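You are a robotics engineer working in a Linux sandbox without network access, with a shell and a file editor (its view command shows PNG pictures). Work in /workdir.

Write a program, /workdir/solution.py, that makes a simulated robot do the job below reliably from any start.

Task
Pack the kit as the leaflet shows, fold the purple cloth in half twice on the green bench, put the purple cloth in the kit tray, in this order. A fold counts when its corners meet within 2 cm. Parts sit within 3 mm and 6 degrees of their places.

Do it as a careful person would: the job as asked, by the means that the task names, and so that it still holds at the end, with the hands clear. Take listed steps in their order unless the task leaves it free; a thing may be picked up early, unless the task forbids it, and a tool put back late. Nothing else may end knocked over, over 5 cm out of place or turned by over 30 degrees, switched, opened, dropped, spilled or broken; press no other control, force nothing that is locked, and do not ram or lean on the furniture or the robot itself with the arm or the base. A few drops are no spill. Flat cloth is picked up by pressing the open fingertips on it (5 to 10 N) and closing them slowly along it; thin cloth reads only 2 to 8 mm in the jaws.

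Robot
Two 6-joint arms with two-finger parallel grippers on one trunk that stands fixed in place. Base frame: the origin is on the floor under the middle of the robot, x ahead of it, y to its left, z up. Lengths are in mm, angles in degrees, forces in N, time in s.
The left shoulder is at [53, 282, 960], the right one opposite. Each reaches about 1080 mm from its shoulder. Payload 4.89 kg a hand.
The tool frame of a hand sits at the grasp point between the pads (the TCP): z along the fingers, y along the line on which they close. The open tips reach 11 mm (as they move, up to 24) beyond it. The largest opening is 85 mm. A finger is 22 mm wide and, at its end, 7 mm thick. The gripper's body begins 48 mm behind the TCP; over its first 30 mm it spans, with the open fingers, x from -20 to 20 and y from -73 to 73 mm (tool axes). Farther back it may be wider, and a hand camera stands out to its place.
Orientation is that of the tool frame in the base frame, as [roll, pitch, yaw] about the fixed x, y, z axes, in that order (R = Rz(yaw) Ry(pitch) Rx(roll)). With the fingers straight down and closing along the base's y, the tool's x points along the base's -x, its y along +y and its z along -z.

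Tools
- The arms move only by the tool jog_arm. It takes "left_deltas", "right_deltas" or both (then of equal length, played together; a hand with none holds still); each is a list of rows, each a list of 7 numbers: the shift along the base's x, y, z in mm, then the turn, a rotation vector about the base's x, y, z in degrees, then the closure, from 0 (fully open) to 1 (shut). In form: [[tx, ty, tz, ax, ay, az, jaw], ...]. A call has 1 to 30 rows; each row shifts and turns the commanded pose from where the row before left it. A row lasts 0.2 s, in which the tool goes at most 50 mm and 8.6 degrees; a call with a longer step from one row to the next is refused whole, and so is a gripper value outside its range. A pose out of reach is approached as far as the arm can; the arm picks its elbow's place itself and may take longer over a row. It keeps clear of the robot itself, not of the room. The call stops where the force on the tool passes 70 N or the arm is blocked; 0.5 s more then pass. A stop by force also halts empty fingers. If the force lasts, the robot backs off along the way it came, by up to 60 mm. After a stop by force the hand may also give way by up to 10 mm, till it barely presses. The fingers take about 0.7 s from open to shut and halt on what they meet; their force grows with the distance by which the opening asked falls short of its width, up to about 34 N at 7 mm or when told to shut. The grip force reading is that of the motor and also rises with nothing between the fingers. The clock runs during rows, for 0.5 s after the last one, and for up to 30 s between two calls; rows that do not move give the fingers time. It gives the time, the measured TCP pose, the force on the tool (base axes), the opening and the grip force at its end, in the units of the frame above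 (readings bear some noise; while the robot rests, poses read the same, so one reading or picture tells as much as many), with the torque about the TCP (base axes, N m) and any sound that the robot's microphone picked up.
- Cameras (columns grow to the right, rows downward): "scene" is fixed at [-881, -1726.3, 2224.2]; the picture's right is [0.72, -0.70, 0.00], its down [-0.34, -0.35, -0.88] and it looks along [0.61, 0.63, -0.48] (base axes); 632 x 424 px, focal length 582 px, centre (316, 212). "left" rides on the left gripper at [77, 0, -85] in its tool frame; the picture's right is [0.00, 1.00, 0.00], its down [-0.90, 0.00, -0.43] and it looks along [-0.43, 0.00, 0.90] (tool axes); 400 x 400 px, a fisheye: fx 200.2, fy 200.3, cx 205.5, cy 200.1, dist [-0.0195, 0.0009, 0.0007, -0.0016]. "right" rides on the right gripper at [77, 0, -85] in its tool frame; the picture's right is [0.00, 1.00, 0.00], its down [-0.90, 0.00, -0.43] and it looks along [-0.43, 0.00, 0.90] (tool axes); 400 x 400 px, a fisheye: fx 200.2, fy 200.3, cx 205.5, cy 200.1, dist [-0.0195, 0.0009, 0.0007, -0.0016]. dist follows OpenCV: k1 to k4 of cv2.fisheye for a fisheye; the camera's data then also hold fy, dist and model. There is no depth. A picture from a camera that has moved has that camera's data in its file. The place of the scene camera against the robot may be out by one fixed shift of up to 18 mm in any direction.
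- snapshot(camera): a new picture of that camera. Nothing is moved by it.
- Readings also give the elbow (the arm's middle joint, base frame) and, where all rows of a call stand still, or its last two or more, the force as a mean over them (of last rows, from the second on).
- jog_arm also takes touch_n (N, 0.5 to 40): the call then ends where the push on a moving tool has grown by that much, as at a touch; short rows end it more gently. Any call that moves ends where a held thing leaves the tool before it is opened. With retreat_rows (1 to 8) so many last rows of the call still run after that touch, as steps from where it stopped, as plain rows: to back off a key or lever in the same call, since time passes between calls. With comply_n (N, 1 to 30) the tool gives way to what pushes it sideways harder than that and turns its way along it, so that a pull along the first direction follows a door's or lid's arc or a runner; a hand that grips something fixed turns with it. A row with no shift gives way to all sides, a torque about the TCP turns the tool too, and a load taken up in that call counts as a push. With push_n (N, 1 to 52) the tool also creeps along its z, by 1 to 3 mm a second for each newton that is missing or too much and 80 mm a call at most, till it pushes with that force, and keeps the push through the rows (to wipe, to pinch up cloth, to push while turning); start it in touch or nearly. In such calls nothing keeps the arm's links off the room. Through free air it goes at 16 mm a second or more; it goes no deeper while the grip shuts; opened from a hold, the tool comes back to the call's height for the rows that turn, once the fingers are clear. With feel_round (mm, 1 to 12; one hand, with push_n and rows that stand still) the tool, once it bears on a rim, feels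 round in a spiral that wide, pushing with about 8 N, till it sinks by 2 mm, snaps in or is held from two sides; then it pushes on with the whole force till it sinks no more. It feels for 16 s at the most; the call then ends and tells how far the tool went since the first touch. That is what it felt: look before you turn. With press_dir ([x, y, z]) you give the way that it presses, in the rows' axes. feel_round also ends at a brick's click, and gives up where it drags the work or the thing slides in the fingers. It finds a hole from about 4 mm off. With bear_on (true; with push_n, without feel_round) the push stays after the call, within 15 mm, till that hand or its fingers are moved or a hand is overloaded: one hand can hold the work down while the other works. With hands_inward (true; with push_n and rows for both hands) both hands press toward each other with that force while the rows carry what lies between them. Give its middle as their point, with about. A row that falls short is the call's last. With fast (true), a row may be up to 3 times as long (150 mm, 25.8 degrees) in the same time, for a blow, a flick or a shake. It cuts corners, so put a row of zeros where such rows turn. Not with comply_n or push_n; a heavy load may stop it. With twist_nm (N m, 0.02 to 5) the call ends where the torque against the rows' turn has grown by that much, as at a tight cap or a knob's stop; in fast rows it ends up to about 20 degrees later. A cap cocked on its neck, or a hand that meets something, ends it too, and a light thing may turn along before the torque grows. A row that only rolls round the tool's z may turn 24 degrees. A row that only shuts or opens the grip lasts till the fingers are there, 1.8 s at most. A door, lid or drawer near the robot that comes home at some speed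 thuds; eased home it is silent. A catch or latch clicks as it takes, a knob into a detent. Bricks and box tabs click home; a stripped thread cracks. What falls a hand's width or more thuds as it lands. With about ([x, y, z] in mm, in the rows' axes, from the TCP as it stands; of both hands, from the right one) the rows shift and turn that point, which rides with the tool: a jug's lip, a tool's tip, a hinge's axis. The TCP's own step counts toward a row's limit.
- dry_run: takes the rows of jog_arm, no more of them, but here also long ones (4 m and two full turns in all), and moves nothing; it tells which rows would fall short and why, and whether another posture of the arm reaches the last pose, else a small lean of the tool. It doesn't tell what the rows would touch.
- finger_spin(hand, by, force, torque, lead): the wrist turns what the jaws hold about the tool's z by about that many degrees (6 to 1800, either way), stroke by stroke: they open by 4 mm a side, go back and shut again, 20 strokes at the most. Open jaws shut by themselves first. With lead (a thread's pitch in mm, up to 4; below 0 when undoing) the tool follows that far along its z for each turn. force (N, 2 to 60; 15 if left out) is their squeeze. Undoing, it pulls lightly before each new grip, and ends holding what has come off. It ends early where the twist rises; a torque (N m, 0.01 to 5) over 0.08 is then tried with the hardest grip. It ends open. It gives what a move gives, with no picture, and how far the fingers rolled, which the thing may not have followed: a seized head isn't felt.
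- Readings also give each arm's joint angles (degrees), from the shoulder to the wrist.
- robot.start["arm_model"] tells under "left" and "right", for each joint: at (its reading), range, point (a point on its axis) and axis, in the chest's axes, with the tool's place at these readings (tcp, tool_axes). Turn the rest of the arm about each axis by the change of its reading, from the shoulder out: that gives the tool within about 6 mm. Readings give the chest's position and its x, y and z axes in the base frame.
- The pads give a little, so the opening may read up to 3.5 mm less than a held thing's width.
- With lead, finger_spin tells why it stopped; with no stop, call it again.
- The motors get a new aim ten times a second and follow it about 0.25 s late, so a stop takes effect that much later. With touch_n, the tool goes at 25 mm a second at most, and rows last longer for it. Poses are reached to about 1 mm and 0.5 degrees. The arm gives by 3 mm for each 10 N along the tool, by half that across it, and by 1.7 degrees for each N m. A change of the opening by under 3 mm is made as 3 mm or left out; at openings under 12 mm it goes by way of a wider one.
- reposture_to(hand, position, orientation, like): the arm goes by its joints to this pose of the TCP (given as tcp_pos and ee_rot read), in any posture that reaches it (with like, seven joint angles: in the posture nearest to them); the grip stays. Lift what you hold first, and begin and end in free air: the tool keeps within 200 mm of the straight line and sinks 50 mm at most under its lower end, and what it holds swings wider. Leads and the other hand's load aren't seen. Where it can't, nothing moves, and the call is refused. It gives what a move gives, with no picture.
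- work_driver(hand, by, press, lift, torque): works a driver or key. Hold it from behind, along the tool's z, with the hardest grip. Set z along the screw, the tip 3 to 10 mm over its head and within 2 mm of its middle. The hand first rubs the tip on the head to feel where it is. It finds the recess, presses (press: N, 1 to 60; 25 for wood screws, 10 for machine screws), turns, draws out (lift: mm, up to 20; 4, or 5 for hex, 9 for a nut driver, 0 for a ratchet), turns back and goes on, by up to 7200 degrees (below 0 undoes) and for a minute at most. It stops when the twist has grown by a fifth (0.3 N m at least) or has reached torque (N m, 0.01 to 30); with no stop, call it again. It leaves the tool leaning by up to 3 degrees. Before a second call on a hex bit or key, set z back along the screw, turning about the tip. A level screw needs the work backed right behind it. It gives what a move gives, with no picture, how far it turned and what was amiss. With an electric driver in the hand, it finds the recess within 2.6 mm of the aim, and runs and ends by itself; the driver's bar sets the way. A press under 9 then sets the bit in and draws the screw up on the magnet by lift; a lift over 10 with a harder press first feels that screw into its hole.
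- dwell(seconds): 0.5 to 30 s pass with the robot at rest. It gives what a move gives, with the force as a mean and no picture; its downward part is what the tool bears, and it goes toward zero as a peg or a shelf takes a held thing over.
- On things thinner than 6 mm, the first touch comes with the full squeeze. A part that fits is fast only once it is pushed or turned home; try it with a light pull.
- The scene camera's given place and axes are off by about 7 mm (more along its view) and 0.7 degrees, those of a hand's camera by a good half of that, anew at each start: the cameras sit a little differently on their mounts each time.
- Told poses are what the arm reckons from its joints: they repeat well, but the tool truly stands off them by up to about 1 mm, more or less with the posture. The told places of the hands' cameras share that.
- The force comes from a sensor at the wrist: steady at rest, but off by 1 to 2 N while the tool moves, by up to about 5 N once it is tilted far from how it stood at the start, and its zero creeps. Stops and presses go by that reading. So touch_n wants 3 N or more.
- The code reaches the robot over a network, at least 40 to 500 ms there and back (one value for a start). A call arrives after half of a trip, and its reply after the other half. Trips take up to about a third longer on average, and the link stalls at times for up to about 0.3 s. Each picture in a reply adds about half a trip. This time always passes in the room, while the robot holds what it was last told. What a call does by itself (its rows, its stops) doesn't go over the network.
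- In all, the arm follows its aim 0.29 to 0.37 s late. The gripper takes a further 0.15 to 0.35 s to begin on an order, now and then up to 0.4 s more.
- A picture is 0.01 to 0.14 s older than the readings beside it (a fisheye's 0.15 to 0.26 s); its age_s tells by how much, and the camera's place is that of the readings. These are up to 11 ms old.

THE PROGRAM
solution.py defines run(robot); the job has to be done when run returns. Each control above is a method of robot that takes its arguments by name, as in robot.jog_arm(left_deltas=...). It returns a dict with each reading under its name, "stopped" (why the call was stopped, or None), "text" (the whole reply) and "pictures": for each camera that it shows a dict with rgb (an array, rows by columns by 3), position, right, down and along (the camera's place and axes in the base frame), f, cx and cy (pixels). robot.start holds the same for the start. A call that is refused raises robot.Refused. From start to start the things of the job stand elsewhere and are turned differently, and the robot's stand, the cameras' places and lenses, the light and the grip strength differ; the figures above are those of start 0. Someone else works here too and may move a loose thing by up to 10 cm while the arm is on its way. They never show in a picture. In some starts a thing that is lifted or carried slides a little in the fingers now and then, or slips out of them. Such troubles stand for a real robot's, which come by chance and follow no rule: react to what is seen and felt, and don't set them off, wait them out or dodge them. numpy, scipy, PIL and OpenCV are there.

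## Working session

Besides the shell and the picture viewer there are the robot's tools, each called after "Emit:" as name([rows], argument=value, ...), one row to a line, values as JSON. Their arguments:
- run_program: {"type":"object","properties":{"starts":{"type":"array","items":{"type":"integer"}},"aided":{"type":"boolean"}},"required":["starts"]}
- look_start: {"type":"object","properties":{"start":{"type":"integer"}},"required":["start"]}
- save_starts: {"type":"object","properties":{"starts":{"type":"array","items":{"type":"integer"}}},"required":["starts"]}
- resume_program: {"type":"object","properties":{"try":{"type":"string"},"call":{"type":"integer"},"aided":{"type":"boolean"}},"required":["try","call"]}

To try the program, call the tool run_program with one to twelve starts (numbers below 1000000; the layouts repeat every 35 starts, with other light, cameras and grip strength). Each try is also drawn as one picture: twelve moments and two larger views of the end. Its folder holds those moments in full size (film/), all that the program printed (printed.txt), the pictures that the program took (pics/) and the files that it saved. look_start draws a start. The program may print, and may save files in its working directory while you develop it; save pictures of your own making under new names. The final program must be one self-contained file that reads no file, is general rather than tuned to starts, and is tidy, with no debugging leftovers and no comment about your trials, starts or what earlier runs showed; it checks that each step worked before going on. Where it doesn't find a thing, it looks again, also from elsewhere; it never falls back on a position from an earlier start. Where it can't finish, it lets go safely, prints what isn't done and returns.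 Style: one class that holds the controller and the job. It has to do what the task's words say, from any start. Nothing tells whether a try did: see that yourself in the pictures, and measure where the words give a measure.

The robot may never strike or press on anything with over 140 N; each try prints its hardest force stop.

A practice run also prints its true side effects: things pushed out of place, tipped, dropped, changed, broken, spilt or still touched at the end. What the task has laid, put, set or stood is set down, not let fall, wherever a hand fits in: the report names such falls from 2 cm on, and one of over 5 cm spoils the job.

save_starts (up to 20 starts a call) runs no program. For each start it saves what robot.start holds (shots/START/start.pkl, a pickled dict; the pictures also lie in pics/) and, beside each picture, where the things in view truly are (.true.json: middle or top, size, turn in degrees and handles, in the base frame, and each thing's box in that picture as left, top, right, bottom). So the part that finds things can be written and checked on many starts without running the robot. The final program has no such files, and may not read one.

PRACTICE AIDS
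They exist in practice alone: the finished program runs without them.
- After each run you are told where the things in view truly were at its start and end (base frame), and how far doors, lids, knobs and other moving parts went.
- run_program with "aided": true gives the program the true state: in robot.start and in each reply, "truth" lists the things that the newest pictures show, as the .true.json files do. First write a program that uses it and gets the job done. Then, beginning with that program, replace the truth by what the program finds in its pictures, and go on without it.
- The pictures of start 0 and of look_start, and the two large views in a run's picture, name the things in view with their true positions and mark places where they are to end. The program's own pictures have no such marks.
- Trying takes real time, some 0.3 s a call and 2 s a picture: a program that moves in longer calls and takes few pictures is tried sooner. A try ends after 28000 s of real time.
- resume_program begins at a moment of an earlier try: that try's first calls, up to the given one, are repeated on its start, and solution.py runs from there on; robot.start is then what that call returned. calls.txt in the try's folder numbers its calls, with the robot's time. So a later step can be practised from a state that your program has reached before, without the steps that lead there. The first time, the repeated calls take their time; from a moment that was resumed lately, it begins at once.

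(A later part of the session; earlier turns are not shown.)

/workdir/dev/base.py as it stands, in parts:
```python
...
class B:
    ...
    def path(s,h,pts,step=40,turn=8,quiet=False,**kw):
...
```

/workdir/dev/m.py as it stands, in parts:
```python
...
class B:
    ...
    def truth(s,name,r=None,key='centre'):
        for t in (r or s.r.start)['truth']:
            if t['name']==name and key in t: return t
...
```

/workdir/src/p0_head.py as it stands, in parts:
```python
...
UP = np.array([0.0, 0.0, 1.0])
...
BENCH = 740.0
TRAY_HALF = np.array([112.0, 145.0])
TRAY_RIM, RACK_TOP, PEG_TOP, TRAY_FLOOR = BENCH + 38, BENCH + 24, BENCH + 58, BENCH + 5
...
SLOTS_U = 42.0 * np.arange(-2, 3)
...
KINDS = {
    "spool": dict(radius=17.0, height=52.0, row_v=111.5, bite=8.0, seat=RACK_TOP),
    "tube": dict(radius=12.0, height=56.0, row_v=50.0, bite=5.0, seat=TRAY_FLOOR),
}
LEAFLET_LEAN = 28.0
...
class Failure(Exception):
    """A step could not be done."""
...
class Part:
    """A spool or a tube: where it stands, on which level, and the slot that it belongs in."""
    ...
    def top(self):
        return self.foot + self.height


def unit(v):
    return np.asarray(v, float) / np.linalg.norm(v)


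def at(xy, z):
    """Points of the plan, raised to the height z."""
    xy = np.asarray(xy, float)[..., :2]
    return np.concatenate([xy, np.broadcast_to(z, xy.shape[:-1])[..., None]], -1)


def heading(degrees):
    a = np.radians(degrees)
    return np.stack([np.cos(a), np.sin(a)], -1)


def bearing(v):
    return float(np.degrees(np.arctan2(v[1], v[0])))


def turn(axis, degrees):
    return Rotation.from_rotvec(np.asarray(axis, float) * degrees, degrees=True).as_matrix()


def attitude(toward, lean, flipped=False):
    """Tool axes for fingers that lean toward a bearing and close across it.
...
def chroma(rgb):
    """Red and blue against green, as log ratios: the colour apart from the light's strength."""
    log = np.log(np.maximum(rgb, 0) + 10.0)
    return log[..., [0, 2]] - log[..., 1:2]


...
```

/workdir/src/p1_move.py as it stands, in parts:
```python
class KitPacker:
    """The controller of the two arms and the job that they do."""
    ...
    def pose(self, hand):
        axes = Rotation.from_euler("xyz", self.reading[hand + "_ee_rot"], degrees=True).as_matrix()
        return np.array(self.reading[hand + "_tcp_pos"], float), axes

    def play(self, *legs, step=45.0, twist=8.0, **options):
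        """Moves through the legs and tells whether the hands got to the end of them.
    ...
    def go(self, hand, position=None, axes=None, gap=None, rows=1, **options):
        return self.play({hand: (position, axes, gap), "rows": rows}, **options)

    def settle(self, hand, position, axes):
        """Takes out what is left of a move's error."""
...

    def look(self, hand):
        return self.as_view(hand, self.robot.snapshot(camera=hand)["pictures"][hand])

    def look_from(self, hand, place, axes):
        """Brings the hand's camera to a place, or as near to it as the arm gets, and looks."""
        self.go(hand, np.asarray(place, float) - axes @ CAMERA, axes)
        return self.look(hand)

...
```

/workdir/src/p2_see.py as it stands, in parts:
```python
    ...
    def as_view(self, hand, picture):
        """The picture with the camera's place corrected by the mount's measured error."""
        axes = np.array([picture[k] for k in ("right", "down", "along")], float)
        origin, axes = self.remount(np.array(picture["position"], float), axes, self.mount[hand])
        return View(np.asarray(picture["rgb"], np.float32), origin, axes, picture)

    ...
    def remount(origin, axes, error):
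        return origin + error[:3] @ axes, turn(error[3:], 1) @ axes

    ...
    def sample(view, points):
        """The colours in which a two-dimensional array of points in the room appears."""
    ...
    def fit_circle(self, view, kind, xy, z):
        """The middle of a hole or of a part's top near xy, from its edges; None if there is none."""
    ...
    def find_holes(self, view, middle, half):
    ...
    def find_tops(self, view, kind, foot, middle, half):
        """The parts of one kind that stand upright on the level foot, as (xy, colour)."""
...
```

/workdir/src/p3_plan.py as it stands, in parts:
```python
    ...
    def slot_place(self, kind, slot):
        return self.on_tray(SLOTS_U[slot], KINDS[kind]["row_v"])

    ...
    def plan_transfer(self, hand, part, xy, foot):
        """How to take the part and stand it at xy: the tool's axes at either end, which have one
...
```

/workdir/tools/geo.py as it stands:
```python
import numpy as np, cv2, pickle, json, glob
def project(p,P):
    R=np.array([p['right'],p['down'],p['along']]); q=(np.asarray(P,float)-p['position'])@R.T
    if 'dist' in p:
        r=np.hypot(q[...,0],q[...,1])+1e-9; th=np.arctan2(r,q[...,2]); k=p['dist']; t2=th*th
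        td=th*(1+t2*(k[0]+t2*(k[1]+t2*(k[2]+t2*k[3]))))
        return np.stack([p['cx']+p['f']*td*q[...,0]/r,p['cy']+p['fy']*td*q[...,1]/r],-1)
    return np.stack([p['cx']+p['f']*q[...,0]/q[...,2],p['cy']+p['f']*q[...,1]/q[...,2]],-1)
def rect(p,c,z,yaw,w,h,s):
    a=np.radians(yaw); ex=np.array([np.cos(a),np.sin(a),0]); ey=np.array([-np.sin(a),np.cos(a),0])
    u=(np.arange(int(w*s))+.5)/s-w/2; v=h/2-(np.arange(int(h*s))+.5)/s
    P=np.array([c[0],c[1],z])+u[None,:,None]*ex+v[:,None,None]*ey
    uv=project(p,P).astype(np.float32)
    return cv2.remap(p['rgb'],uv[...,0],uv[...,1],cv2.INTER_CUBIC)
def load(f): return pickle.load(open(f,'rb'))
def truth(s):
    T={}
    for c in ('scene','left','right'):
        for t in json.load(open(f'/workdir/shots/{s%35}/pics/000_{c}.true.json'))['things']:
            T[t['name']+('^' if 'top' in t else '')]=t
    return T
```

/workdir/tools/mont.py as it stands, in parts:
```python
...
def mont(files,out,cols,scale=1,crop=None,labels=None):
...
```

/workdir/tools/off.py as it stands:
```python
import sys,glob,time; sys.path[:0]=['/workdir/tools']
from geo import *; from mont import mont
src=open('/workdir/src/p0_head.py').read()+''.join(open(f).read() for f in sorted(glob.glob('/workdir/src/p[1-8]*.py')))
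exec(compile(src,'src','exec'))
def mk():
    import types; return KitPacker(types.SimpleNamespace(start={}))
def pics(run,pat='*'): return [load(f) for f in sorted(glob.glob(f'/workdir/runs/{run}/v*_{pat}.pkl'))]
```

```bash
cd /workdir && cat > src/p4_survey.py <<'E'
    # ------------------------------------------------------------------ the tray, the parts, the leaflet

    def find_row(self, view):
        """The rack's five holes, or the tubes in them, from left to right; None if not all show."""
        middle = view.origin[:2] + view.axes[2, :2] * 100
        points = self.find_holes(view, middle, 340)
        if any(part.seated and part.kind == "tube" for part in self.parts):
            points += [xy for xy, _ in self.find_tops(view, "tube", TRAY_FLOOR, middle, 340)]
        for first, last in combinations(points, 2):
            if abs(np.linalg.norm(last - first) / np.ptp(SLOTS_U) - 1) < 0.1:
                row = np.linspace(first, last, 5)
                misses = np.linalg.norm(row[:, None] - np.array(points), axis=-1)
                if misses.min(1).max() < 4:
                    row = np.array(points)[misses.argmin(1)]
                    return row if self.compartment_side(view, row) < 0 else row[::-1]
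        return None

    def compartment_side(self, view, row):
        """On which side of the row of holes (1: its left) the tray goes on for the longer way."""
        along = unit(row[-1] - row[0])
        across = np.array([-along[1], along[0]])
        wood = chroma(np.median(self.sample(view, at((row[1:] + row[:-1])[None] / 2, RACK_TOP))[0], 0))

        def wooden(us, side):
            spots = row[2] + np.array(us)[:, None, None] * along + side * np.arange(115, 180, 8)[:, None] * across
            return np.mean(np.linalg.norm(chroma(self.sample(view, at(spots, TRAY_RIM))) - wood, axis=-1) < 0.25)

        return max((1, -1), key=lambda side: wooden((-90, -45, 0, 45, 90), side) - wooden((-130, 130), side))

    def set_tray(self, middle, yaw):
        self.tray_middle, self.tray_axes = np.asarray(middle), heading(np.array([yaw, yaw + 90]))

    def find_tray(self, hand):
        """Looks over the bench till the rack shows; gives the view and the row of holes in it."""
        axes = attitude(50, 25, True) if hand == "right" else attitude(-10, 10)
        places = [(790, 40, 1040), (700, 120, 1040), (830, 150, 1040), (720, -80, 1040), (850, -40, 1000)]
        if self.tray_middle is not None:
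            places.insert(0, (*self.tray_middle - [10, 30 if hand == "right" else -30], 1020))
        for place in places:
            view = self.look_from(hand, place, axes)
            row = self.find_row(view)
            if row is not None:
                yaw = bearing(row[-1] - row[0])
                self.set_tray(row.mean(0) - KINDS["tube"]["row_v"] * heading(yaw + 90), yaw)
                return view, row
        raise Failure("the kit tray is not to be seen")

    def calibrate(self, hand):
        """Finds how the hand's camera sits on its mount, from views of the rack from several sides."""
        if hand == "right":
            sides = [((-10, -40, 950), attitude(100, 30, True)), ((-20, -30, 950), attitude(45, 42, True)),
                     ((-60, 30, 990), attitude(60, 10, True))]
        else:
            sides = [((-10, 110, 970), attitude(-90, 10)), ((-110, 40, 960), attitude(-10, 10)),
                     ((-70, -40, 1000), attitude(35, 0))]
        sights = [self.find_tray(hand)]
        for offset, axes in sides:
            view = self.look_from(hand, at(self.slot_place("tube", 2), 0) + offset, axes)
            row = self.find_row(view)
            if row is not None:
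                if np.linalg.norm(row[2] - sights[-1][1][2]) > 25:      # the tray has been moved
                    sights = []
                sights.append((view, row))
        rays = [(at(row, self.row_levels()) - view.origin) @ view.axes.T for view, row in sights]

        def misfit(x):
            self.set_tray(x[6:8], x[8])
            misses = [x[:6] / [4, 4, 7, 0.4, 0.4, 0.4]]
            for (view, _), ray in zip(sights, rays):
                origin, axes = self.remount(view.origin, view.axes, x[:6])
                ray = ray @ axes
                seen = origin[:2] + ray[:, :2] * ((self.row_levels() - origin[2]) / ray[:, 2])[:, None]
                off = seen - self.slot_place("tube", np.arange(5))
                misses += [off.mean(0) / 0.4, (off - off.mean(0)).ravel() / 0.25]
            return np.concatenate(misses)

        start = np.r_[np.zeros(6), self.tray_middle, bearing(self.tray_axes[0])]
        found = least_squares(misfit, start, loss="soft_l1").x
        self.set_tray(found[6:8], found[8])
        self.mount[hand] = self.mount[hand] + found[:6]

    def row_levels(self):
        """The level of what shows in each slot of the tubes' row: the hole's rim or a tube's top."""
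        levels = np.full(5, RACK_TOP)
        for part in self.parts:
            if part.seated and part.kind == "tube":
                levels[part.slot] = part.top
        return levels

    def track_tray(self, view, near):
        """Corrects the tray's place from the holes and parts that show around a point of it."""
        marks = [("hole", self.slot_place("tube", slot), RACK_TOP, 1.0)
                 for slot in np.flatnonzero(self.row_levels() == RACK_TOP)]
        marks += [(part.kind, self.slot_place(part.kind, part.slot), part.top, 0.1)
                  for part in self.parts if part.seated]
        pairs = [(xy, self.fit_circle(view, kind, xy, z), trust / (1 + (np.linalg.norm(xy - near) / 80) ** 2))
                 for kind, xy, z, trust in marks]
        pairs = [pair for pair in pairs if pair[1] is not None]
        if len(pairs) < 2:
            return False
        expected, seen, weight = (np.array(column) for column in zip(*pairs))
        was, now = np.average(expected, 0, weight), np.average(seen, 0, weight)
        a, b = expected - was, seen - now
        angle = np.arctan2(weight @ (a[:, 0] * b[:, 1] - a[:, 1] * b[:, 0]), weight @ (a * b).sum(1) + 600)
        spin = turn(UP, np.degrees(angle))[:2, :2]
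        if np.average(np.linalg.norm(a @ spin.T - b, axis=1), weights=weight) > 1.5:
            return False
        self.set_tray(now + spin @ (self.tray_middle - was), bearing(self.tray_axes[0]) + np.degrees(angle))
        for part in self.parts:
            if part.seated:
                part.xy = self.slot_place(part.kind, part.slot)
        return True

    def standing_parts(self, view, foot=BENCH):
        """The parts that stand upright on a level, well inside the view."""
        middle = view.origin[:2] + view.axes[2, :2] * 60
        found = [Part(kind, colour, xy, foot) for kind in KINDS
                 for xy, colour in self.find_tops(view, kind, foot, middle, 1.15 * (view.origin[2] - foot))]

        def is_side_of(part, other):
            body = (view.origin[:2] - other.xy) * other.height / (view.origin[2] - foot)
            share = np.clip((part.xy - other.xy) @ body / (body @ body + 1e-6), 0, 1)
            return (part.kind == "tube" and (share > 0 or other.kind == "spool")
                    and np.linalg.norm(other.xy + share * body - part.xy) < other.radius + 3)

        def on_level(part):
            return (np.abs(self.tray_axes @ (part.xy - self.tray_middle)) < TRAY_HALF).all() == (foot > BENCH)

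        return [part for part in found if on_level(part)
                and np.linalg.norm(part.xy - view.origin[:2]) < 1.1 * (view.origin[2] - part.top)
                and not any(other is not part and is_side_of(part, other) for other in found)]

    def parts_views(self):
        """Views of the bench's right end, one after another."""
        for place, toward in (((760, -190, 1060), 25), ((790, -290, 1010), 80), ((720, -90, 1010), 40),
                              ((870, -190, 1010), 35), ((660, -260, 1010), 25), ((780, -420, 1010), 60)):
            yield self.look_from("right", place, attitude(toward, 25, True))

    def find_parts(self):
        """Looks over the bench till five spools and five tubes, all of different colours, are found."""
        views = []
        for view in self.parts_views():
            views.append(view)
            for seen in self.standing_parts(view):
                self.parts = [part for part in self.parts if not self.alike(part, seen)
                              and np.linalg.norm(part.xy - seen.xy) > 20] + [seen]
            if len(views) > 1 and all(sum(part.kind == kind for part in self.parts) == 5 for kind in KINDS):
                return views
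        raise Failure("five spools and five tubes are not to be seen")

    @staticmethod
    def alike(part, other):
        return part.kind == other.kind and np.linalg.norm((part.colour - other.colour) * [1, 0.7, 1]) < 0.36

    def find_drawing(self, view):
        """The leaflet's drawing of the kit from above: its place, and its colours by kind and slot."""
        lean = np.radians(LEAFLET_LEAN)
        right, up = np.array([0.0, -1.0, 0.0]), np.array([np.sin(lean), 0.0, np.cos(lean)])
        corner = np.array([(self.leaflet_foot or 980) - 40 * np.tan(lean), view.origin[1] + 330, BENCH - 40])

        def in_room(pixels):
            return corner + pixels[..., :1] * right + pixels[..., 1:] * up

        page = self.sample(view, in_room(np.stack(np.meshgrid(np.arange(660.0), np.arange(380.0)), -1)))
        warmth = cv2.GaussianBlur(chroma(page) @ np.float32([1, -1]), (0, 0), 1)
        light = page.min(-1)
        brown = (warmth - np.median(warmth[light >= np.percentile(light, 85)]) > 0.24) & (page.max(-1) > 35)
        brown = cv2.morphologyEx(brown.astype(np.uint8), cv2.MORPH_OPEN, np.ones((3, 3)))
        for outline in cv2.findContours(brown, cv2.RETR_EXTERNAL, cv2.CHAIN_APPROX_SIMPLE)[0]:
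            hull = cv2.convexHull(outline)
            middle, size, angle = cv2.minAreaRect(hull)
            if not (50 < min(size) < 130 and abs(max(size) / min(size) - 1.3) < 0.2
                    and cv2.contourArea(hull) > 0.88 * size[0] * size[1]):
                continue
            box = cv2.boxPoints((middle, size, angle))
            box = hull[np.linalg.norm(hull[:, 0] - box[:, None], axis=-1).argmin(1), 0].astype(np.float32)
            for start in range(4):
                corners = np.roll(box, start, 0)
                if np.linalg.norm(corners[1] - corners[0]) > np.linalg.norm(corners[2] - corners[1]):
                    continue
                to_page = cv2.getPerspectiveTransform(
                    np.float32(TRAY_HALF * [[-1, -1], [1, -1], [1, 1], [-1, 1]]), corners)

                def dots(v, radius, warp=to_page):
                    spots = np.c_[SLOTS_U, np.full(5, v)][:, None] + radius * heading(np.arange(0, 360, 20))
                    return np.median(self.sample(view, in_room(cv2.perspectiveTransform(spots, warp))), 1)

                rack, tubes = dots(79, 4), dots(KINDS["tube"]["row_v"], 3)
                spools = dots(KINDS["spool"]["row_v"], 10)
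                if (np.ptp(chroma(rack), axis=0).max() < 0.2
                        and np.linalg.norm(chroma(tubes) - chroma(rack), axis=1).min() > 0.2):
                    ray = in_room(np.array(middle)) - view.origin
                    place = view.origin + ray * (BENCH + 56 - view.origin[2]) / ray[2]
                    return place, {"tube": np.c_[chroma(tubes), np.zeros(5)],
                                   "spool": np.c_[chroma(spools), np.log(spools.mean(1) / rack.mean(1))]}
        return None

    def read_leaflet(self, views):
        """Gives each part its slot, by the colours in the leaflet's drawing of the kit from above."""
        sights = [sight for sight in map(self.find_drawing, views) if sight]
        place = sights[0][0] if sights else np.array([1000.0, -170.0, BENCH + 56])
        for offset in ((-125, -20, 170), (-130, -70, 170), (-130, 40, 180), (-190, -130, 230), (-190, 110, 230)):
            sight = self.find_drawing(self.look_from("right", place + offset, attitude(25, 55, True)))
            if sight is None:
                continue
            self.leaflet_foot = sight[0][0] - 56 * np.tan(np.radians(LEAFLET_LEAN))
            agreement = []
            for kind, drawn in sight[1].items():
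                parts = [part for part in self.parts if part.kind == kind]
                drawn, real = (c - c.mean(0) for c in (drawn, np.array([part.colour for part in parts])))
                likeness = real @ drawn.T / np.linalg.norm(real) / np.linalg.norm(drawn)
                rows, slots = linear_sum_assignment(likeness, maximize=True)
                agreement.append(likeness[rows, slots].sum())
                for part, slot in zip(parts, slots):
                    part.slot = int(slot)
            self.dbg = agreement
            if min(agreement) > 0.85:
                return
        raise Failure("the leaflet cannot be read")

E
python - <<'E'
import sys; sys.path[:0]=['/workdir/tools']
from off import *
from off import mk,pics
SP=['black','red','teal','purple','white']; TU=['yellow','pink','blue','orange','green']
for s in (1,3,6,9,19,25,31,33):
    k=mk(); T=truth(s); ps={p['cam'][0]+p['tag']:p for p in pics(f'023_start{s}')}
    def feed(tags,k=k):
        it=iter(tags); k.look_from=lambda h,pl,ax: k.as_view(h,ps[next(it)])
    feed(['rd','re','rf','rc']); k.calibrate('right'); o=[s,k.mount['right'].round(1),(k.tray_middle-T['kit tray']['centre'][:2]).round(1),round(bearing(k.tray_axes[0])-T['kit tray']['yaw'],1)]
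    feed(['lc','lb','la','la']); k.calibrate('left'); o+=[k.mount['left'].round(1),(k.tray_middle-T['kit tray']['centre'][:2]).round(1)]
    print(*o)
    feed(['rb','rc','ra','rd','rleaf','re'])
    try: vs=k.find_parts()
    except Failure as e: print('  ',e,[(p.kind,p.xy.round()) for p in k.parts]); continue
    print('   views',len(vs),'drawing',[None if d is None else d[0].round().tolist() for d in map(k.find_drawing,vs)])
    feed(['rleaf']*5); k.read_leaflet(vs)
    print('   ',np.round(k.dbg,2),round(k.leaflet_foot),[round(float(np.linalg.norm(p.xy-T[f'short {SP[p.slot]} spool' if p.kind=='spool' else f'{TU[p.slot]} bead tube']['centre'][:2])),1) for p in k.parts])
E
```

```text
1 [ 1.8  2.6 -7.6 -0.3 -0.1 -0.4] [ 1.8 -0.2] -1.0 [ 4.6 -1.4  2.1 -0.2 -0.2 -0.4] [-0.9  0.2]
   views 2 drawing [[1045.0, -154.0, 796.0], None]
    [0.96 0.92] 1011 [3.6, 2.7, 229.1, 2.9, 2.2, 1.0, 0.3, 1.4, 3.5, 2.0]
3 [ 0.1 -1.  -0.  -0.4  0.3 -0.4] [0.8 0.5] -0.4 [ -1.5  -1.5 -14.2   0.5   0.1  -0.2] [-0.2 -0.4]
   views 2 drawing [[993.0, -152.0, 796.0], [992.0, -151.0, 796.0]]
    [0.99 0.91] 962 [0.4, 1.1, 2.5, 1.5, 1.2, 1.4, 1.0, 1.4, 1.8, 8.4]
6 [ 3.3  1.6  0.8 -0.4  0.3 -0.9] [ 1.  -0.2] -1.0 [-0.9  1.4  8.1  0.3  0.1  0.1] [ 0.6 -1.3]
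   views 3 drawing [[1043.0, -206.0, 796.0], None, [1048.0, -204.0, 796.0]]
    [0.99 0.92] 1011 [1.5, 3.2, 4.2, 1.6, 1.4, 3.5, 3.2, 4.2, 1.1, 1.7]
9 [ 0.5  1.6  1.1  0.   0.3 -0.1] [2.2 2.1] -0.8 [ 4.8 -0.1 -7.2  0.7  0.1  0.1] [-0.3 -0. ]
   views 2 drawing [[995.0, -151.0, 796.0], [993.0, -150.0, 796.0]]
    [0.99 0.92] 964 [2.6, 0.5, 1.3, 2.5, 4.0, 2.1, 2.2, 2.9, 1.2, 0.7]
19 [ 1.  -1.6 -3.5  0.1 -0.1 -0.3] [2.6 0.6] 0.1 [-1.7 -3.5  6.4 -0.1 -0.  -0.3] [-0.2  0.1]
   views 2 drawing [[994.0, -102.0, 796.0], [996.0, -103.0, 796.0]]
    [0.98 0.93] 963 [2.5, 4.3, 3.2, 3.7, 3.5, 3.6, 4.5, 1.8, 4.5, 3.3]
25 [-3.1  3.9  1.1  0.1 -0.8  1.5] [-3.9 -5.3] 2.0 [ 2.7  2.4 -1.3 -0.1 -0.   0. ] [0.8 0.6]
   five spools and five tubes are not to be seen [('spool', array([ 922., -276.])), ('spool', array([ 769., -351.])), ('spool', array([ 846., -257.])), ('spool', array([ 828., -196.])), ('tube', array([ 711., -305.])), ('tube', array([ 759., -293.])), ('tube', array([ 893., -271.])), ('tube', array([ 839., -312.])), ('tube', array([705., 217.])), ('spool', array([ 820., -137.])), ('tube', array([ 763., -130.]))]
31 [ 5.   5.3 -2.7 -0.3 -0.1 -0.1] [ 0.1 -1.8] -0.4 [ 0.7 -0.8 -2.4  0.2 -0.1 -0.5] [1.4 0.3]
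   five spools and five tubes are not to be seen [('spool', array([ 893., -337.])), ('spool', array([ 760., -301.])), ('tube', array([ 851., -180.])), ('spool', array([ 753., -215.])), ('spool', array([ 872., -190.])), ('tube', array([ 828., -314.])), ('tube', array([ 863., -134.])), ('spool', array([ 781., -124.])), ('tube', array([ 727., -103.])), ('tube', array([1077.,  -24.])), ('tube', array([ 952., -170.])), ('tube', array([ 957., -105.]))]
33 [-0.6 -1.9 -2.  -0.2 -0.   0. ] [1.  0.5] 0.1 [ 2.3 -3.2 -1.3  0.3 -0.1  0. ] [1.2 0.6]
   views 2 drawing [[1045.0, -201.0, 796.0], None]
    [0.98 0.88] 1013 [1.7, 1.8, 2.7, 1.2, 3.7, 1.3, 1.5, 5.5, 1.6, 3.7]
```

```bash
cd /workdir && python - <<'E'
s=open('/workdir/src/p1_move.py').read()
s=s.replace('''    def look(self, hand):
        return''','''    def look(self, hand):
        self.reading = self.robot.dwell(seconds=0.5)        # a picture lags, so come to rest first
        return''')
open('/workdir/src/p1_move.py','w').write(s)
s=open('/workdir/src/p4_survey.py').read()
a=s.index('    def parts_views(self)'); b=s.index('    def find_drawing(')
s=s[:a]+'''    def survey(self):
        """Looks over the bench's right end from one place after another.

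        After each look it yields the view and the parts that two views so far agree on.
        """
        once, twice = [], []
        for place, toward in (((760, -190, 1060), 25), ((790, -290, 1010), 80), ((720, -90, 1010), 40),
                              ((870, -190, 1010), 35), ((660, -260, 1010), 25), ((780, -420, 1010), 60),
                              ((840, -300, 990), 25), ((840, -90, 990), 60), ((680, -150, 990), 90)):
            view = self.look_from("right", place, attitude(toward, 25, True))
            seen = self.standing_parts(view)
            for part in seen:
                if any(self.alike(part, other) and np.linalg.norm(part.xy - other.xy) < 6 for other in once):
                    twice = [other for other in twice if not self.alike(part, other)
                             and np.linalg.norm(part.xy - other.xy) > 20] + [part]
            once += seen
            yield view, twice

    def find_parts(self):
        """Finds the five spools and the five tubes; gives the views that it took."""
        views = []
        for view, parts in self.survey():
            views.append(view)
            if all(sum(part.kind == kind for part in parts) == 5 for kind in KINDS):
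                self.parts = parts
                return views
        raise Failure("five spools and five tubes are not to be seen")

    def find_again(self, part):
        """Looks for a part that is not where it was, and notes where the other loose ones are now."""
        for _, parts in self.survey():
            found = False
            for seen in parts:
                known = min((other for other in self.parts if other.kind == seen.kind),
                            key=lambda other: self.colour_gap(seen, other))
                if not known.seated:
                    known.xy, known.foot = seen.xy, seen.foot
                    found |= known is part
            if found:
                return
        raise Failure(f"a {part.kind} is lost")

    @staticmethod
    def colour_gap(part, other):
        return np.linalg.norm((part.colour - other.colour) * [1, 0.6, 0.8])

    def alike(self, part, other):
        return part.kind == other.kind and self.colour_gap(part, other) < 0.33

'''+s[b:]
open('/workdir/src/p4_survey.py','w').write(s)
E
cat > src/p5_kit.py <<'E'
    # ------------------------------------------------------------------ packing the kit

    def park(self, hand):
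        if hand == "left":
            self.go(hand, [600, 520, 1030], attitude(0, 0), 85)
        else:
            self.go(hand, [600, -150, 960], attitude(50, 20, True), 85)

    def rise(self, hand, level):
        here = self.pose(hand)[0]
        return here[2] >= level or self.go(hand, at(here, level), step=30)

    def spot_part(self, view, part, radius):
        """The middle of a part's top if it shows within some distance of where it should be."""
        for xy, colour in self.find_tops(view, part.kind, part.foot, part.xy, radius + 20):
            seen = Part(part.kind, colour, xy)
            known = min((other for other in self.parts if other.kind == part.kind),
                        key=lambda other: self.colour_gap(seen, other))
            if known is part and np.linalg.norm(xy - part.xy) < radius:
                return xy
        return None

    def take(self, hand, part, axes, grip):
        """Closes the fingers on a standing part and lifts it; False if it is not there."""
        def tcp(above=0.0):
            return at(part.xy, part.top + above) - axes @ grip

        opening = 2 * (part.radius + JAW_PLAY)
        self.rise(hand, CARRY + 30)
        self.go(hand, at(tcp(), CARRY + 35), axes, opening + 20)
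        xy = self.spot_part(self.look(hand), part, 12)
        if xy is None:
            return False
        part.xy = xy
        self.go(hand, tcp(28), axes, opening, rows=3)
        xy = self.spot_part(self.look(hand), part, 5)
        if xy is None:
            return False
        part.xy = xy
        self.go(hand, tcp(28), axes)
        if not self.go(hand, tcp(), axes, step=5, touch_n=6):
            self.rise(hand, CARRY + 30)
            return False
        self.settle(hand, tcp(), axes)
        self.go(hand, gap=0)
        if abs(self.reading[hand + "_finger_gap"] - 2 * part.radius) > 4:
            self.go(hand, gap=opening)
            self.rise(hand, CARRY + 30)
            return False
        return self.go(hand, tcp(CARRY - part.foot), step=25)

    def holds(self, hand, part):
        return self.reading[hand + "_finger_gap"] > 2 * part.radius - 6

    def insert(self, hand, part, axes, grip):
        """Stands the held part on its peg or in its hole and lets go; False if it is lost on the way."""
        seat = KINDS[part.kind]["seat"]
        behind = heading(bearing(axes[:, 2]))
        for distance in (85, 120, 60):
            self.go(hand, at(self.slot_place("tube", part.slot) - distance * behind, CARRY + part.height)
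                    - axes @ grip, axes, step=35)
            view = self.look(hand)
            if not self.holds(hand, part):
                return False
            if self.track_tray(view, self.slot_place(part.kind, part.slot)):
                break
            self.find_tray(hand)
        else:
            raise Failure("the rack is not to be made out")
        here, turned = self.pose(hand)
        top = here + turned @ grip
        xy = self.fit_circle(view, part.kind, top, top[2])
        self.dbg = None if xy is None else (xy - top[:2]).round(1)
        if xy is not None:
            grip = turned.T @ (at(xy, top[2]) - here)

        def tcp(foot):
            return at(self.slot_place(part.kind, part.slot), foot + part.height) - axes @ grip

        entry = (PEG_TOP if part.kind == "spool" else RACK_TOP) + 5
        self.play({hand: (tcp(CARRY), axes, None)}, {hand: (tcp(entry), axes, None)}, step=20)
        self.settle(hand, tcp(entry), axes)
        self.go(hand, tcp(seat - 3), axes, step=3, touch_n=5)
        self.note("down", hand, self.pose(hand)[0] - tcp(seat))
        if self.pose(hand)[0][2] > tcp(seat + 4)[2] and self.holds(hand, part):
            self.go(hand, rows=10, push_n=8, press_dir=[0, 0, -1], feel_round=4)
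            self.note("felt", hand, self.pose(hand)[0] - tcp(seat))
        self.go(hand, gap=2 * (part.radius + JAW_PLAY))
        self.go(hand, self.pose(hand)[0] + 55 * UP, step=20)
        return True

    def is_seated(self, hand, part):
        """Checks by sight that the part stands in its slot, and notes that."""
        placed = Part(part.kind, part.colour, self.slot_place(part.kind, part.slot), KINDS[part.kind]["seat"])
        xy = self.fit_circle(self.look(hand), part.kind, placed.xy, placed.top)
        self.note("seated", hand, None if xy is None else self.tray_axes @ (xy - placed.xy))
        if xy is not None and np.linalg.norm(xy - placed.xy) < 3.5:
            part.xy, part.foot, part.seated = placed.xy, placed.foot, True
        return part.seated

    def pack_part(self, part):
        for _ in range(5):
            plan = self.plan_transfer("right", part, self.slot_place(part.kind, part.slot), KINDS[part.kind]["seat"])
            if plan is None:
                print("no plan")
                return
            take, put, grip = plan
            if self.take("right", part, take, grip) and self.insert("right", part, put, grip) \
                    and self.is_seated("right", part):
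                return
            self.go("right", gap=85)
            self.find_again(part)
        raise Failure(f"a {part.kind} does not go into its place")

    def pack_kit(self):
        self.play({"left": ([600, 520, 1030], None, None), "right": ([700, -220, 1000], attitude(-70, 0), None)},
                  {"right": ([720, -100, 980], attitude(50, 25, True), None)})
        self.calibrate("right")
        self.read_leaflet(self.find_parts())
        for kind in KINDS:
            for part in sorted((part for part in self.parts if part.kind == kind),
                               key=lambda part: -self.slot_place(kind, part.slot)[1]):
                self.pack_part(part)
        self.park("right")

E
cat > src/p9_run.py <<'E'
    def work(self):
        self.pack_kit()


def run(robot):
    KitPacker(robot).work()
E
cat > src/dbg.py <<'E'


import pickle, traceback
class Spy:
    def __init__(s, robot): s.r = robot; s.start = robot.start; s.Refused = robot.Refused; s.truth = {}; s.n = 0; s.calls = 0; s.take(robot.start)
    def take(s, r):
        for t in r.get('truth') or []:
            s.truth[t['name'] + ('^' if 'top' in t else '')] = t
    def __getattr__(s, k):
        f = getattr(s.r, k)
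        def g(**kw):
            r = f(**kw); s.take(r); s.last = r; s.calls += 1
            if r.get('stopped') and 'as much as was asked' not in r['stopped']: print(f'   #{s.calls} STOP', r['stopped'][:150])
            if any('reach' in x for x in r): print(f'   #{s.calls} REACH')
            if k == 'jog_arm':
                for x in r:
                    if 'sound' in x or 'heard' in x or 'microph' in x: print(f'   #{s.calls}', x, str(r[x])[:80])
            return r
        return g
class Dev(KitPacker):
    def look(s, hand):
        v = super().look(hand); r = s.robot; r.n += 1
        import sys
        fr = sys._getframe(1); fr = fr.f_back if fr.f_code.co_name == 'look_from' else fr
        d = dict(v.lens); d.update(cam=hand, tag=fr.f_code.co_name, truth=r.last.get('truth'), mount=s.mount[hand], call=r.calls,
                                   read={k: x for k, x in s.reading.items() if k not in ('pictures', 'truth', 'text', 'arm_model')})
        pickle.dump(d, open(f'v{r.n:03d}_{hand}_{d["tag"]}.pkl', 'wb'))
        return v
    def note(s, tag, hand, v):
        print(tag, None if v is None else np.round(v, 1).tolist(), *([s.dbg, s.reading[hand + '_finger_gap']] if tag == 'down' else []), end='\n' if tag == 'seated' else ' ')
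    def calibrate(s, hand):
        super().calibrate(hand); t = s.robot.truth.get('kit tray')
        print('cal', hand, s.mount[hand].round(1), t and ((s.tray_middle - t['centre'][:2]).round(1), round(bearing(s.tray_axes[0]) - t['yaw'], 1)))
    def pack_part(s, part):
        print(f'#{s.robot.calls} {part.kind[0]}{part.slot}', end=' '); super().pack_part(part)
    def find_again(s, part):
        print('AGAIN', s.robot.n, end=' '); super().find_again(part); print(part.xy.round(), end=' ')
def run(robot):
    d = Dev(Spy(robot))
    try: d.work()
    except Exception: print(traceback.format_exc()[-700:])
E
cat > build.sh <<'E'
#!/bin/bash
cd /workdir; cat src/p[0-9]*.py > solution.py; for f in "$@"; do cat $f >> solution.py; done; python -m py_compile solution.py && wc -l solution.py
E
chmod +x build.sh; ./build.sh src/dbg.py
```

```text
813 solution.py
```

Emit:
run_program(starts=[3,19,25,31], aided=true)

```text
start 3: the program ran to its end; ended at 372 s after 281 calls; force stops 0; side effects: none; picture: runs/024_start3/film.png
truly, at the start (base frame, mm): kit tray middle [780.0, 107.0, 769.0], turned -92.0 degrees; short black spool middle [815.0, -190.0, 766.0], turned 113.0 degrees; short red spool middle [784.0, -66.0, 766.0], turned 127.0 degrees; short teal spool middle [698.0, -227.0, 766.0], turned -17.0 degrees; short purple spool middle [847.0, -83.0, 766.0], turned 129.0 degrees; short white spool middle [766.0, -130.0, 766.0], turned -72.0 degrees; yellow bead tube middle [904.0, -166.0, 768.0], turned 63.0 degrees; pink bead tube middle [843.0, -263.0, 768.0], turned -50.0 degrees; blue bead tube middle [669.0, -52.0, 768.0], turned 122.0 degrees; orange bead tube middle [636.0, -245.0, 768.0], turned -24.0 degrees; green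 bead tube middle [847.0, -136.0, 768.0], turned 96.0 degrees; purple cloth middle [833.0, 392.0, 741.0], its own corners [[661.0, 483.0, 741.0], [736.0, 234.0, 741.0], [990.0, 305.0, 741.0], [916.0, 553.0, 741.0]], 100% lying open; green bench top [875.0, 310.0, 740.0], turned -90.0 degrees; kit tray top [721.0, 109.0, 745.0], turned -92.0 degrees
truly, at the end (base frame, mm): kit tray middle [780.0, 107.0, 769.0], turned -92.0 degrees; short black spool middle [894.0, 188.0, 790.0], turned 78.0 degrees; short red spool middle [893.0, 146.0, 790.0], turned 131.0 degrees; short teal spool middle [891.0, 104.0, 790.0], turned -67.0 degrees; short purple spool middle [890.0, 62.0, 790.0], turned 124.0 degrees; short white spool middle [888.0, 20.0, 790.0], turned -52.0 degrees; yellow bead tube middle [832.0, 189.0, 773.0], turned 73.0 degrees; pink bead tube middle [832.0, 148.0, 773.0], turned -45.0 degrees; blue bead tube middle [830.0, 105.0, 773.0], turned 128.0 degrees; orange bead tube middle [828.0, 64.0, 773.0], turned -19.0 degrees; green bead tube middle [826.0, 22.0, 773.0], turned 107.0 degrees; purple cloth middle [833.0, 392.0, 741.0], its own corners [[661.0, 483.0, 741.0], [736.0, 234.0, 741.0], [990.0, 305.0, 741.0], [916.0, 553.0, 741.0]], 100% lying open; green bench top [875.0, 310.0, 740.0], turned -90.0 degrees; kit tray top [721.0, 110.0, 745.0], turned -92.0 degrees
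cal right [-1.  -0.3 -0.1 -0.4  0.1 -0.2] (array([-0.2, -0.5]), -0.2)
#28 s0 down [-0.2, 0.0, 0.7] [-0.5 -0.3] 34.4 seated [-0.5, -0.2]
#54 s1 down [-0.0, -0.0, 0.7] [-0.3  0.3] 34.4 seated [-0.3, 0.3]
#79 s2 down [0.3, 0.6, -0.6] [-0.6 -0.7] 34.4 seated [-0.7, 0.3]
#104 s3 down [0.1, 0.0, -0.3] [-0.4  0.3] 34.0 seated [-0.3, 0.1]
#129 s4 down [0.4, -0.3, -1.3] [-0.2  0.7] 33.2 seated [-0.1, 0.1]
#154 t0 down [0.5, -0.3, -0.2] [-0.3 -0.6] 23.9 seated [-0.1, -0.6]
#179 t1 down [-0.4, 0.3, -0.2] [-1.5  0.6] 23.9 seated [0.2, -0.1]
#204 t2 down [0.1, -0.5, -0.1] [-0.5  0. ] 23.6 seated [0.6, -0.4]
#229 t3 down [0.0, -0.3, 0.1] [-0.2  0.4] 23.9 seated [0.4, -0.7]
#255 t4 down [-0.3, -0.3, 0.2] None 23.6 seated [0.5, -0.4]

start 19: the program ran to its end; ended at 456 s after 303 calls; force stops 0; side effects: none; picture: runs/024_start19/film.png
truly, at the start (base frame, mm): kit tray middle [794.0, 153.0, 769.0], turned -89.0 degrees; short black spool middle [906.0, -82.0, 766.0], turned -172.0 degrees; short red spool middle [666.0, -83.0, 766.0], turned 117.0 degrees; short teal spool middle [812.0, -11.0, 766.0], turned -9.0 degrees; short purple spool middle [735.0, -158.0, 766.0], turned 8.0 degrees; short white spool middle [835.0, -136.0, 766.0], turned 156.0 degrees; yellow bead tube middle [717.0, -101.0, 768.0], turned 90.0 degrees; pink bead tube middle [649.0, -212.0, 768.0], turned -147.0 degrees; blue bead tube middle [745.0, -23.0, 768.0], turned -159.0 degrees; orange bead tube middle [877.0, -223.0, 768.0], turned 124.0 degrees; green bead tube middle [896.0, -8.0, 768.0], turned -170.0 degrees; purple cloth middle [820.0, 468.0, 741.0], its own corners [[729.0, 640.0, 741.0], [651.0, 392.0, 741.0], [900.0, 307.0, 741.0], [979.0, 555.0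, 741.0]], 100% lying open; green bench top [875.0, 360.0, 740.0], turned -90.0 degrees; kit tray top [735.0, 152.0, 745.0], turned -89.0 degrees
truly, at the end (base frame, mm): kit tray middle [724.0, 129.0, 769.0], turned -90.0 degrees; short black spool middle [836.0, 212.0, 790.0], turned -172.0 degrees; short red spool middle [836.0, 170.0, 790.0], turned 142.0 degrees; short teal spool middle [836.0, 128.0, 790.0], turned -20.0 degrees; short purple spool middle [836.0, 87.0, 790.0], turned 24.0 degrees; short white spool middle [836.0, 45.0, 790.0], turned -174.0 degrees; yellow bead tube middle [774.0, 213.0, 773.0], turned 100.0 degrees; pink bead tube middle [774.0, 171.0, 773.0], turned -136.0 degrees; blue bead tube middle [774.0, 128.0, 773.0], turned -164.0 degrees; orange bead tube middle [774.0, 86.0, 773.0], turned 134.0 degrees; green bead tube middle [774.0, 44.0, 773.0], turned 165.0 degrees; purple cloth middle [820.0, 468.0, 741.0], its own corners [[729.0, 640.0, 741.0], [651.0, 392.0, 741.0], [900.0, 307.0, 741.0], [979.0, 555.0, 741.0]], 100% lying open; green bench top [875.0, 360.0, 740.0], turned -90.0 degrees; kit tray top [665.0, 129.0, 745.0], turned -90.0 degrees
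cal right [-0.   0.2 -2.6  0.2 -0.1 -0. ] (array([ 0.5, -1.4]), -0.5)
#25 s0 down [-0.1, 0.7, 0.3] [1.6 0. ] 34.5 seated [-0.6, -0.6]
#51 s1 down [0.4, 0.9, -0.2] [1.1 0.6] 34.5 seated [-0.5, 0.4]
#76 s2 down [-0.4, 0.6, 0.2] [1.2 0.1] 33.3 seated [-1.1, -0.4]
#101 s3 down [0.0, -0.2, -0.4] [1.2 0.1] 34.5 seated [0.2, -0.2]
#126 s4 down [-0.3, -0.1, 30.8] [1.1 0.2] 33.6 felt [-0.2, -0.1, 0.1] seated [-0.0, 0.3]
#152 t0 down [0.5, 0.4, 0.4] [ 1.5 -1.7] 24.0 seated [-0.3, -1.5]
#177 t1 down [-0.2, 0.3, 18.0] [-0.4 -0.4] 23.7 felt [-0.2, 0.4, 0.6] seated [0.8, 0.8]
#201 t2 down [-0.2, 0.2, 19.2] [-0.7  0.4] 23.7    #224 STOP stopped in row 10 (right hand): it sank and bears again, or is held from two sides; the commanded pose is now the measured one
felt [-0.9, 1.6, 0.4] seated [-0.7, -0.0]
#228 t3    #242 STOP stopped in row 6 (right hand): the held thing left the tool; the commanded pose is now the measured one
AGAIN 43 [ 836. -153.] down [0.4, -0.7, 19.3] None 23.7    #273 STOP stopped in row 10 (right hand): it sank and bears again, or is held from two sides; the commanded pose is now the measured one
felt [-0.4, 0.6, 0.3] seated [-0.2, -0.6]
#277 t4 down [0.1, 0.2, 0.9] None 24.0 seated [0.2, 0.4]

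start 25: the program ran to its end; ended at 520 s after 278 calls; force stops 0; side effects: none; picture: runs/024_start25/film.png
truly, at the start (base frame, mm): kit tray middle [821.0, 39.0, 769.0], turned -92.0 degrees; short black spool middle [845.0, -254.0, 766.0], turned 76.0 degrees; short red spool middle [821.0, -130.0, 766.0], turned 60.0 degrees; short teal spool middle [925.0, -278.0, 766.0], turned 150.0 degrees; short purple spool middle [829.0, -193.0, 766.0], turned -101.0 degrees; short white spool middle [766.0, -347.0, 766.0], turned -102.0 degrees; yellow bead tube middle [710.0, -299.0, 768.0], turned 76.0 degrees; pink bead tube middle [741.0, -187.0, 768.0], turned 136.0 degrees; blue bead tube middle [758.0, -289.0, 768.0], turned 88.0 degrees; orange bead tube middle [758.0, -125.0, 768.0], turned -109.0 degrees; green bead tube middle [838.0, -311.0, 768.0], turned 94.0 degrees; purple cloth middle [806.0, 372.0, 741.0], its own corners [[666.0, 508.0, 741.0], [669.0, 247.0, 741.0], [933.0, 244.0, 741.0], [931.0, 503.0, 741.0]], 100% lying open; green bench top [925.0, 260.0, 740.0], turned -90.0 degrees; kit tray top [762.0, 41.0, 745.0], turned -92.0 degrees
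truly, at the end (base frame, mm): kit tray middle [822.0, 51.0, 769.0], turned -93.0 degrees; short black spool middle [938.0, 130.0, 790.0], turned 46.0 degrees; short red spool middle [936.0, 88.0, 790.0], turned 33.0 degrees; short teal spool middle [934.0, 45.0, 790.0], turned 169.0 degrees; short purple spool middle [932.0, 4.0, 790.0], turned -84.0 degrees; short white spool middle [930.0, -39.0, 790.0], turned -86.0 degrees; yellow bead tube middle [877.0, 132.0, 773.0], turned 134.0 degrees; pink bead tube middle [875.0, 91.0, 773.0], turned 142.0 degrees; blue bead tube middle [873.0, 48.0, 773.0], turned 93.0 degrees; orange bead tube middle [871.0, 6.0, 773.0], turned -103.0 degrees; green bead tube middle [869.0, -36.0, 773.0], turned 105.0 degrees; purple cloth middle [806.0, 372.0, 741.0], its own corners [[666.0, 508.0, 741.0], [669.0, 247.0, 741.0], [933.0, 244.0, 741.0], [931.0, 503.0, 741.0]], 100% lying open; green bench top [925.0, 260.0, 740.0], turned -90.0 degrees; kit tray top [763.0, 54.0, 745.0], turned -93.0 degrees
cal right [-0.6  2.8  2.  -0.2 -1.2  1.6] (array([ 1.3, -3.8]), 2.1)
#22 s0 down [0.1, -0.9, 29.8] [ 1.9 -1.4] 34.3 felt [-0.5, -0.5, 0.1] seated [0.8, 0.9]
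#49 s1 down [0.5, -0.3, 32.2] [ 1.8 -1.1] 33.5 felt [0.1, 0.1, 0.4] seated [-0.6, 1.7]
#75 s2 down [0.2, 0.2, 29.9] [ 1.4 -0.3] 33.9 felt [0.2, -0.1, -0.2] seated [0.3, 1.5]
#98 s3 down [0.1, -0.8, 30.0] [ 1.7 -0.7] 33.5 felt [0.1, -0.4, -0.2] seated [-0.2, 1.7]
#124 s4 down [-0.3, -0.7, 30.4] [2.  1.1] 33.9 felt [-0.9, -0.0, 0.2] seated [-0.1, 0.4]
#150 t0 down [-0.2, 0.3, 0.2] [1.3 0.4] 23.8 seated [0.6, 1.2]
#175 t1 down [0.2, -0.0, -0.3] [ 1.  -0.7] 24.2 seated [-0.2, 1.8]
#200 t2 down [-0.3, -0.1, -0.3] [ 1.  -0.3] 24.2 seated [0.6, 1.6]
#225 t3 down [0.6, -0.2, 0.2] [ 1.7 -1. ] 23.8 seated [0.1, 1.5]
#251 t4 down [-0.4, -0.1, 17.1] None 23.8    #273 STOP stopped in row 10 (right hand): it sank and bears again, or is held from two sides; the commanded pose is now the measured one
felt [0.3, -0.4, -0.6] seated [0.7, 2.8]

start 31: the program ran to its end; ended at 386 s after 277 calls; force stops 0; side effects: none; picture: runs/024_start31/film.png
truly, at the start (base frame, mm): kit tray middle [815.0, 64.0, 769.0], turned 85.0 degrees; short black spool middle [781.0, -122.0, 766.0], turned 81.0 degrees; short red spool middle [871.0, -189.0, 766.0], turned -40.0 degrees; short teal spool middle [752.0, -213.0, 766.0], turned 163.0 degrees; short purple spool middle [761.0, -299.0, 766.0], turned -76.0 degrees; short white spool middle [894.0, -336.0, 766.0], turned 95.0 degrees; yellow bead tube middle [958.0, -102.0, 768.0], turned 110.0 degrees; pink bead tube middle [828.0, -313.0, 768.0], turned 161.0 degrees; blue bead tube middle [953.0, -168.0, 768.0], turned -77.0 degrees; orange bead tube middle [863.0, -132.0, 768.0], turned -77.0 degrees; green bead tube middle [726.0, -102.0, 768.0], turned -80.0 degrees; purple cloth middle [816.0, 399.0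, 741.0], its own corners [[676.0, 536.0, 741.0], [677.0, 276.0, 741.0], [941.0, 271.0, 741.0], [941.0, 530.0, 741.0]], 100% lying open; green bench top [925.0, 260.0, 740.0], turned -90.0 degrees; kit tray top [874.0, 59.0, 745.0], turned 85.0 degrees
truly, at the end (base frame, mm): kit tray middle [817.0, 65.0, 769.0], turned 84.0 degrees; short black spool middle [697.0, -7.0, 790.0], turned 80.0 degrees; short red spool middle [702.0, 35.0, 790.0], turned -30.0 degrees; short teal spool middle [706.0, 76.0, 790.0], turned 177.0 degrees; short purple spool middle [711.0, 118.0, 790.0], turned -57.0 degrees; short white spool middle [715.0, 160.0, 790.0], turned 74.0 degrees; yellow bead tube middle [759.0, -14.0, 773.0], turned 125.0 degrees; pink bead tube middle [763.0, 29.0, 773.0], turned -164.0 degrees; blue bead tube middle [767.0, 69.0, 773.0], turned -43.0 degrees; orange bead tube middle [772.0, 111.0, 773.0], turned -44.0 degrees; green bead tube middle [776.0, 153.0, 773.0], turned -46.0 degrees; purple cloth middle [816.0, 399.0, 741.0], its own corners [[676.0, 536.0, 741.0], [677.0, 276.0, 741.0], [941.0, 271.0, 741.0], [941.0, 530.0, 741.0]], 100% lying open; green bench top [925.0, 260.0, 740.0], turned -90.0 degrees; kit tray top [876.0, 58.0, 745.0], turned 84.0 degrees
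cal right [ 3.5  3.2 -2.7 -0.1 -0.3 -0.1] (array([ 0.2, -0.7]), -0.4)
#25 s4 down [-0.5, -1.0, 0.5] [ 0.4 -0.1] 33.7 seated [-0.9, 0.3]
#49 s3 down [0.7, 0.5, -0.0] [ 0.3 -1. ] 33.3 seated [1.1, -0.5]
#74 s2 down [-0.0, -0.6, 0.3] [0.4 0.6] 34.0 seated [-0.3, -0.8]
#99 s1 down [-0.5, 0.4, 0.8] [0.1 0. ] 33.7 seated [0.6, 0.3]
#124 s0 down [0.5, 0.7, 30.9] [ 0.3 -0.1] 34.4 felt [0.2, 0.3, -0.3] seated [0.4, -0.2]
#150 t4 down [-0.1, -0.1, 0.9] None 23.7 seated [-0.5, -0.5]
#175 t3 down [0.0, -0.0, -0.3] [-0.4 -0.2] 23.7 seated [-1.2, -0.7]
#200 t2 down [-0.2, 0.1, -0.1] [ 0.8 -0.1] 23.7 seated [-1.0, 0.8]
#225 t1 down [0.1, 0.6, 0.7] [0.2 0.3] 23.7 seated [-0.2, -0.3]
#251 t0 down [0.5, 0.4, 0.2] None 23.7 seated [-1.1, -0.6]
```

```bash
cd /workdir && python - <<'E'
import sys; sys.path[:0]=['/workdir/tools']
from off import *
from off import mk,pics
for run in ('024_start25','024_start19'):
    last=None
    for i,p in enumerate(pics(run)):
        t=[t for t in p['truth'] if t['name']=='kit tray' and 'centre' in t]
        if t and (t[0]['centre'][:2],t[0]['yaw'])!=last: last=(t[0]['centre'][:2],t[0]['yaw']); print(run,i+1,p['tag'],p['call'],last)
k=mk()
for p in pics('024_start25')[:4]:
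    v=k.as_view('right',p); r=k.find_row(v); print(p['tag'],None if r is None else (r[2].round(1),round(bearing(r[-1]-r[0]),2),np.linalg.norm(np.diff(r,axis=0),axis=1).round(1)))
ps=pics('024_start19')
mont([p['rgb'] for p in ps[38:50]],'/workdir/tmp/a.png',4,1,labels=[f"{p['call']} {p['tag']}" for p in ps[38:50]])
E
sed -n 236,246p runs/024_start19/calls.txt | cut -c1-200
```

```text
024_start25 1 find_tray 4 ([821.0, 39.0], -92.0)
024_start25 11 is_seated 49 ([821.0, 41.0], -92.0)
024_start25 15 is_seated 75 ([821.0, 44.0], -92.0)
024_start25 19 is_seated 98 ([821.0, 47.0], -92.0)
024_start25 23 is_seated 124 ([821.0, 49.0], -93.0)
024_start25 27 is_seated 150 ([821.0, 51.0], -93.0)
024_start25 47 is_seated 277 ([822.0, 51.0], -93.0)
024_start19 1 find_tray 4 ([794.0, 153.0], -89.0)
024_start19 2 calibrate 7 ([725.0, 133.0], -89.0)
024_start19 12 is_seated 51 ([724.0, 133.0], -89.0)
024_start19 20 is_seated 101 ([723.0, 133.0], -89.0)
024_start19 24 is_seated 126 ([723.0, 132.0], -90.0)
024_start19 28 is_seated 152 ([723.0, 131.0], -90.0)
024_start19 36 is_seated 201 ([724.0, 129.0], -90.0)
find_tray (array([870.1,  38. ]), -91.56, array([42.2, 42. , 42.1, 42. ]))
calibrate (array([870.5,  36.3]), -91.48, array([41.9, 42. , 42.2, 41.9]))
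calibrate (array([870. ,  37.3]), 88.57, array([42.1, 42.2, 41.9, 42.1]))
calibrate (array([869.9,  37. ]), -91.77, array([42.2, 42. , 42. , 41.8]))
236 364.3 s jog_arm
237 365.5 s jog_arm
238 366.7 s jog_arm
239 368.0 s jog_arm
240 369.4 s jog_arm
241 371.0 s jog_arm
242 372.8 s jog_arm
243 373.9 s dwell
244 374.1 s snapshot
245 376.2 s jog_arm
246 378.3 s jog_arm
```

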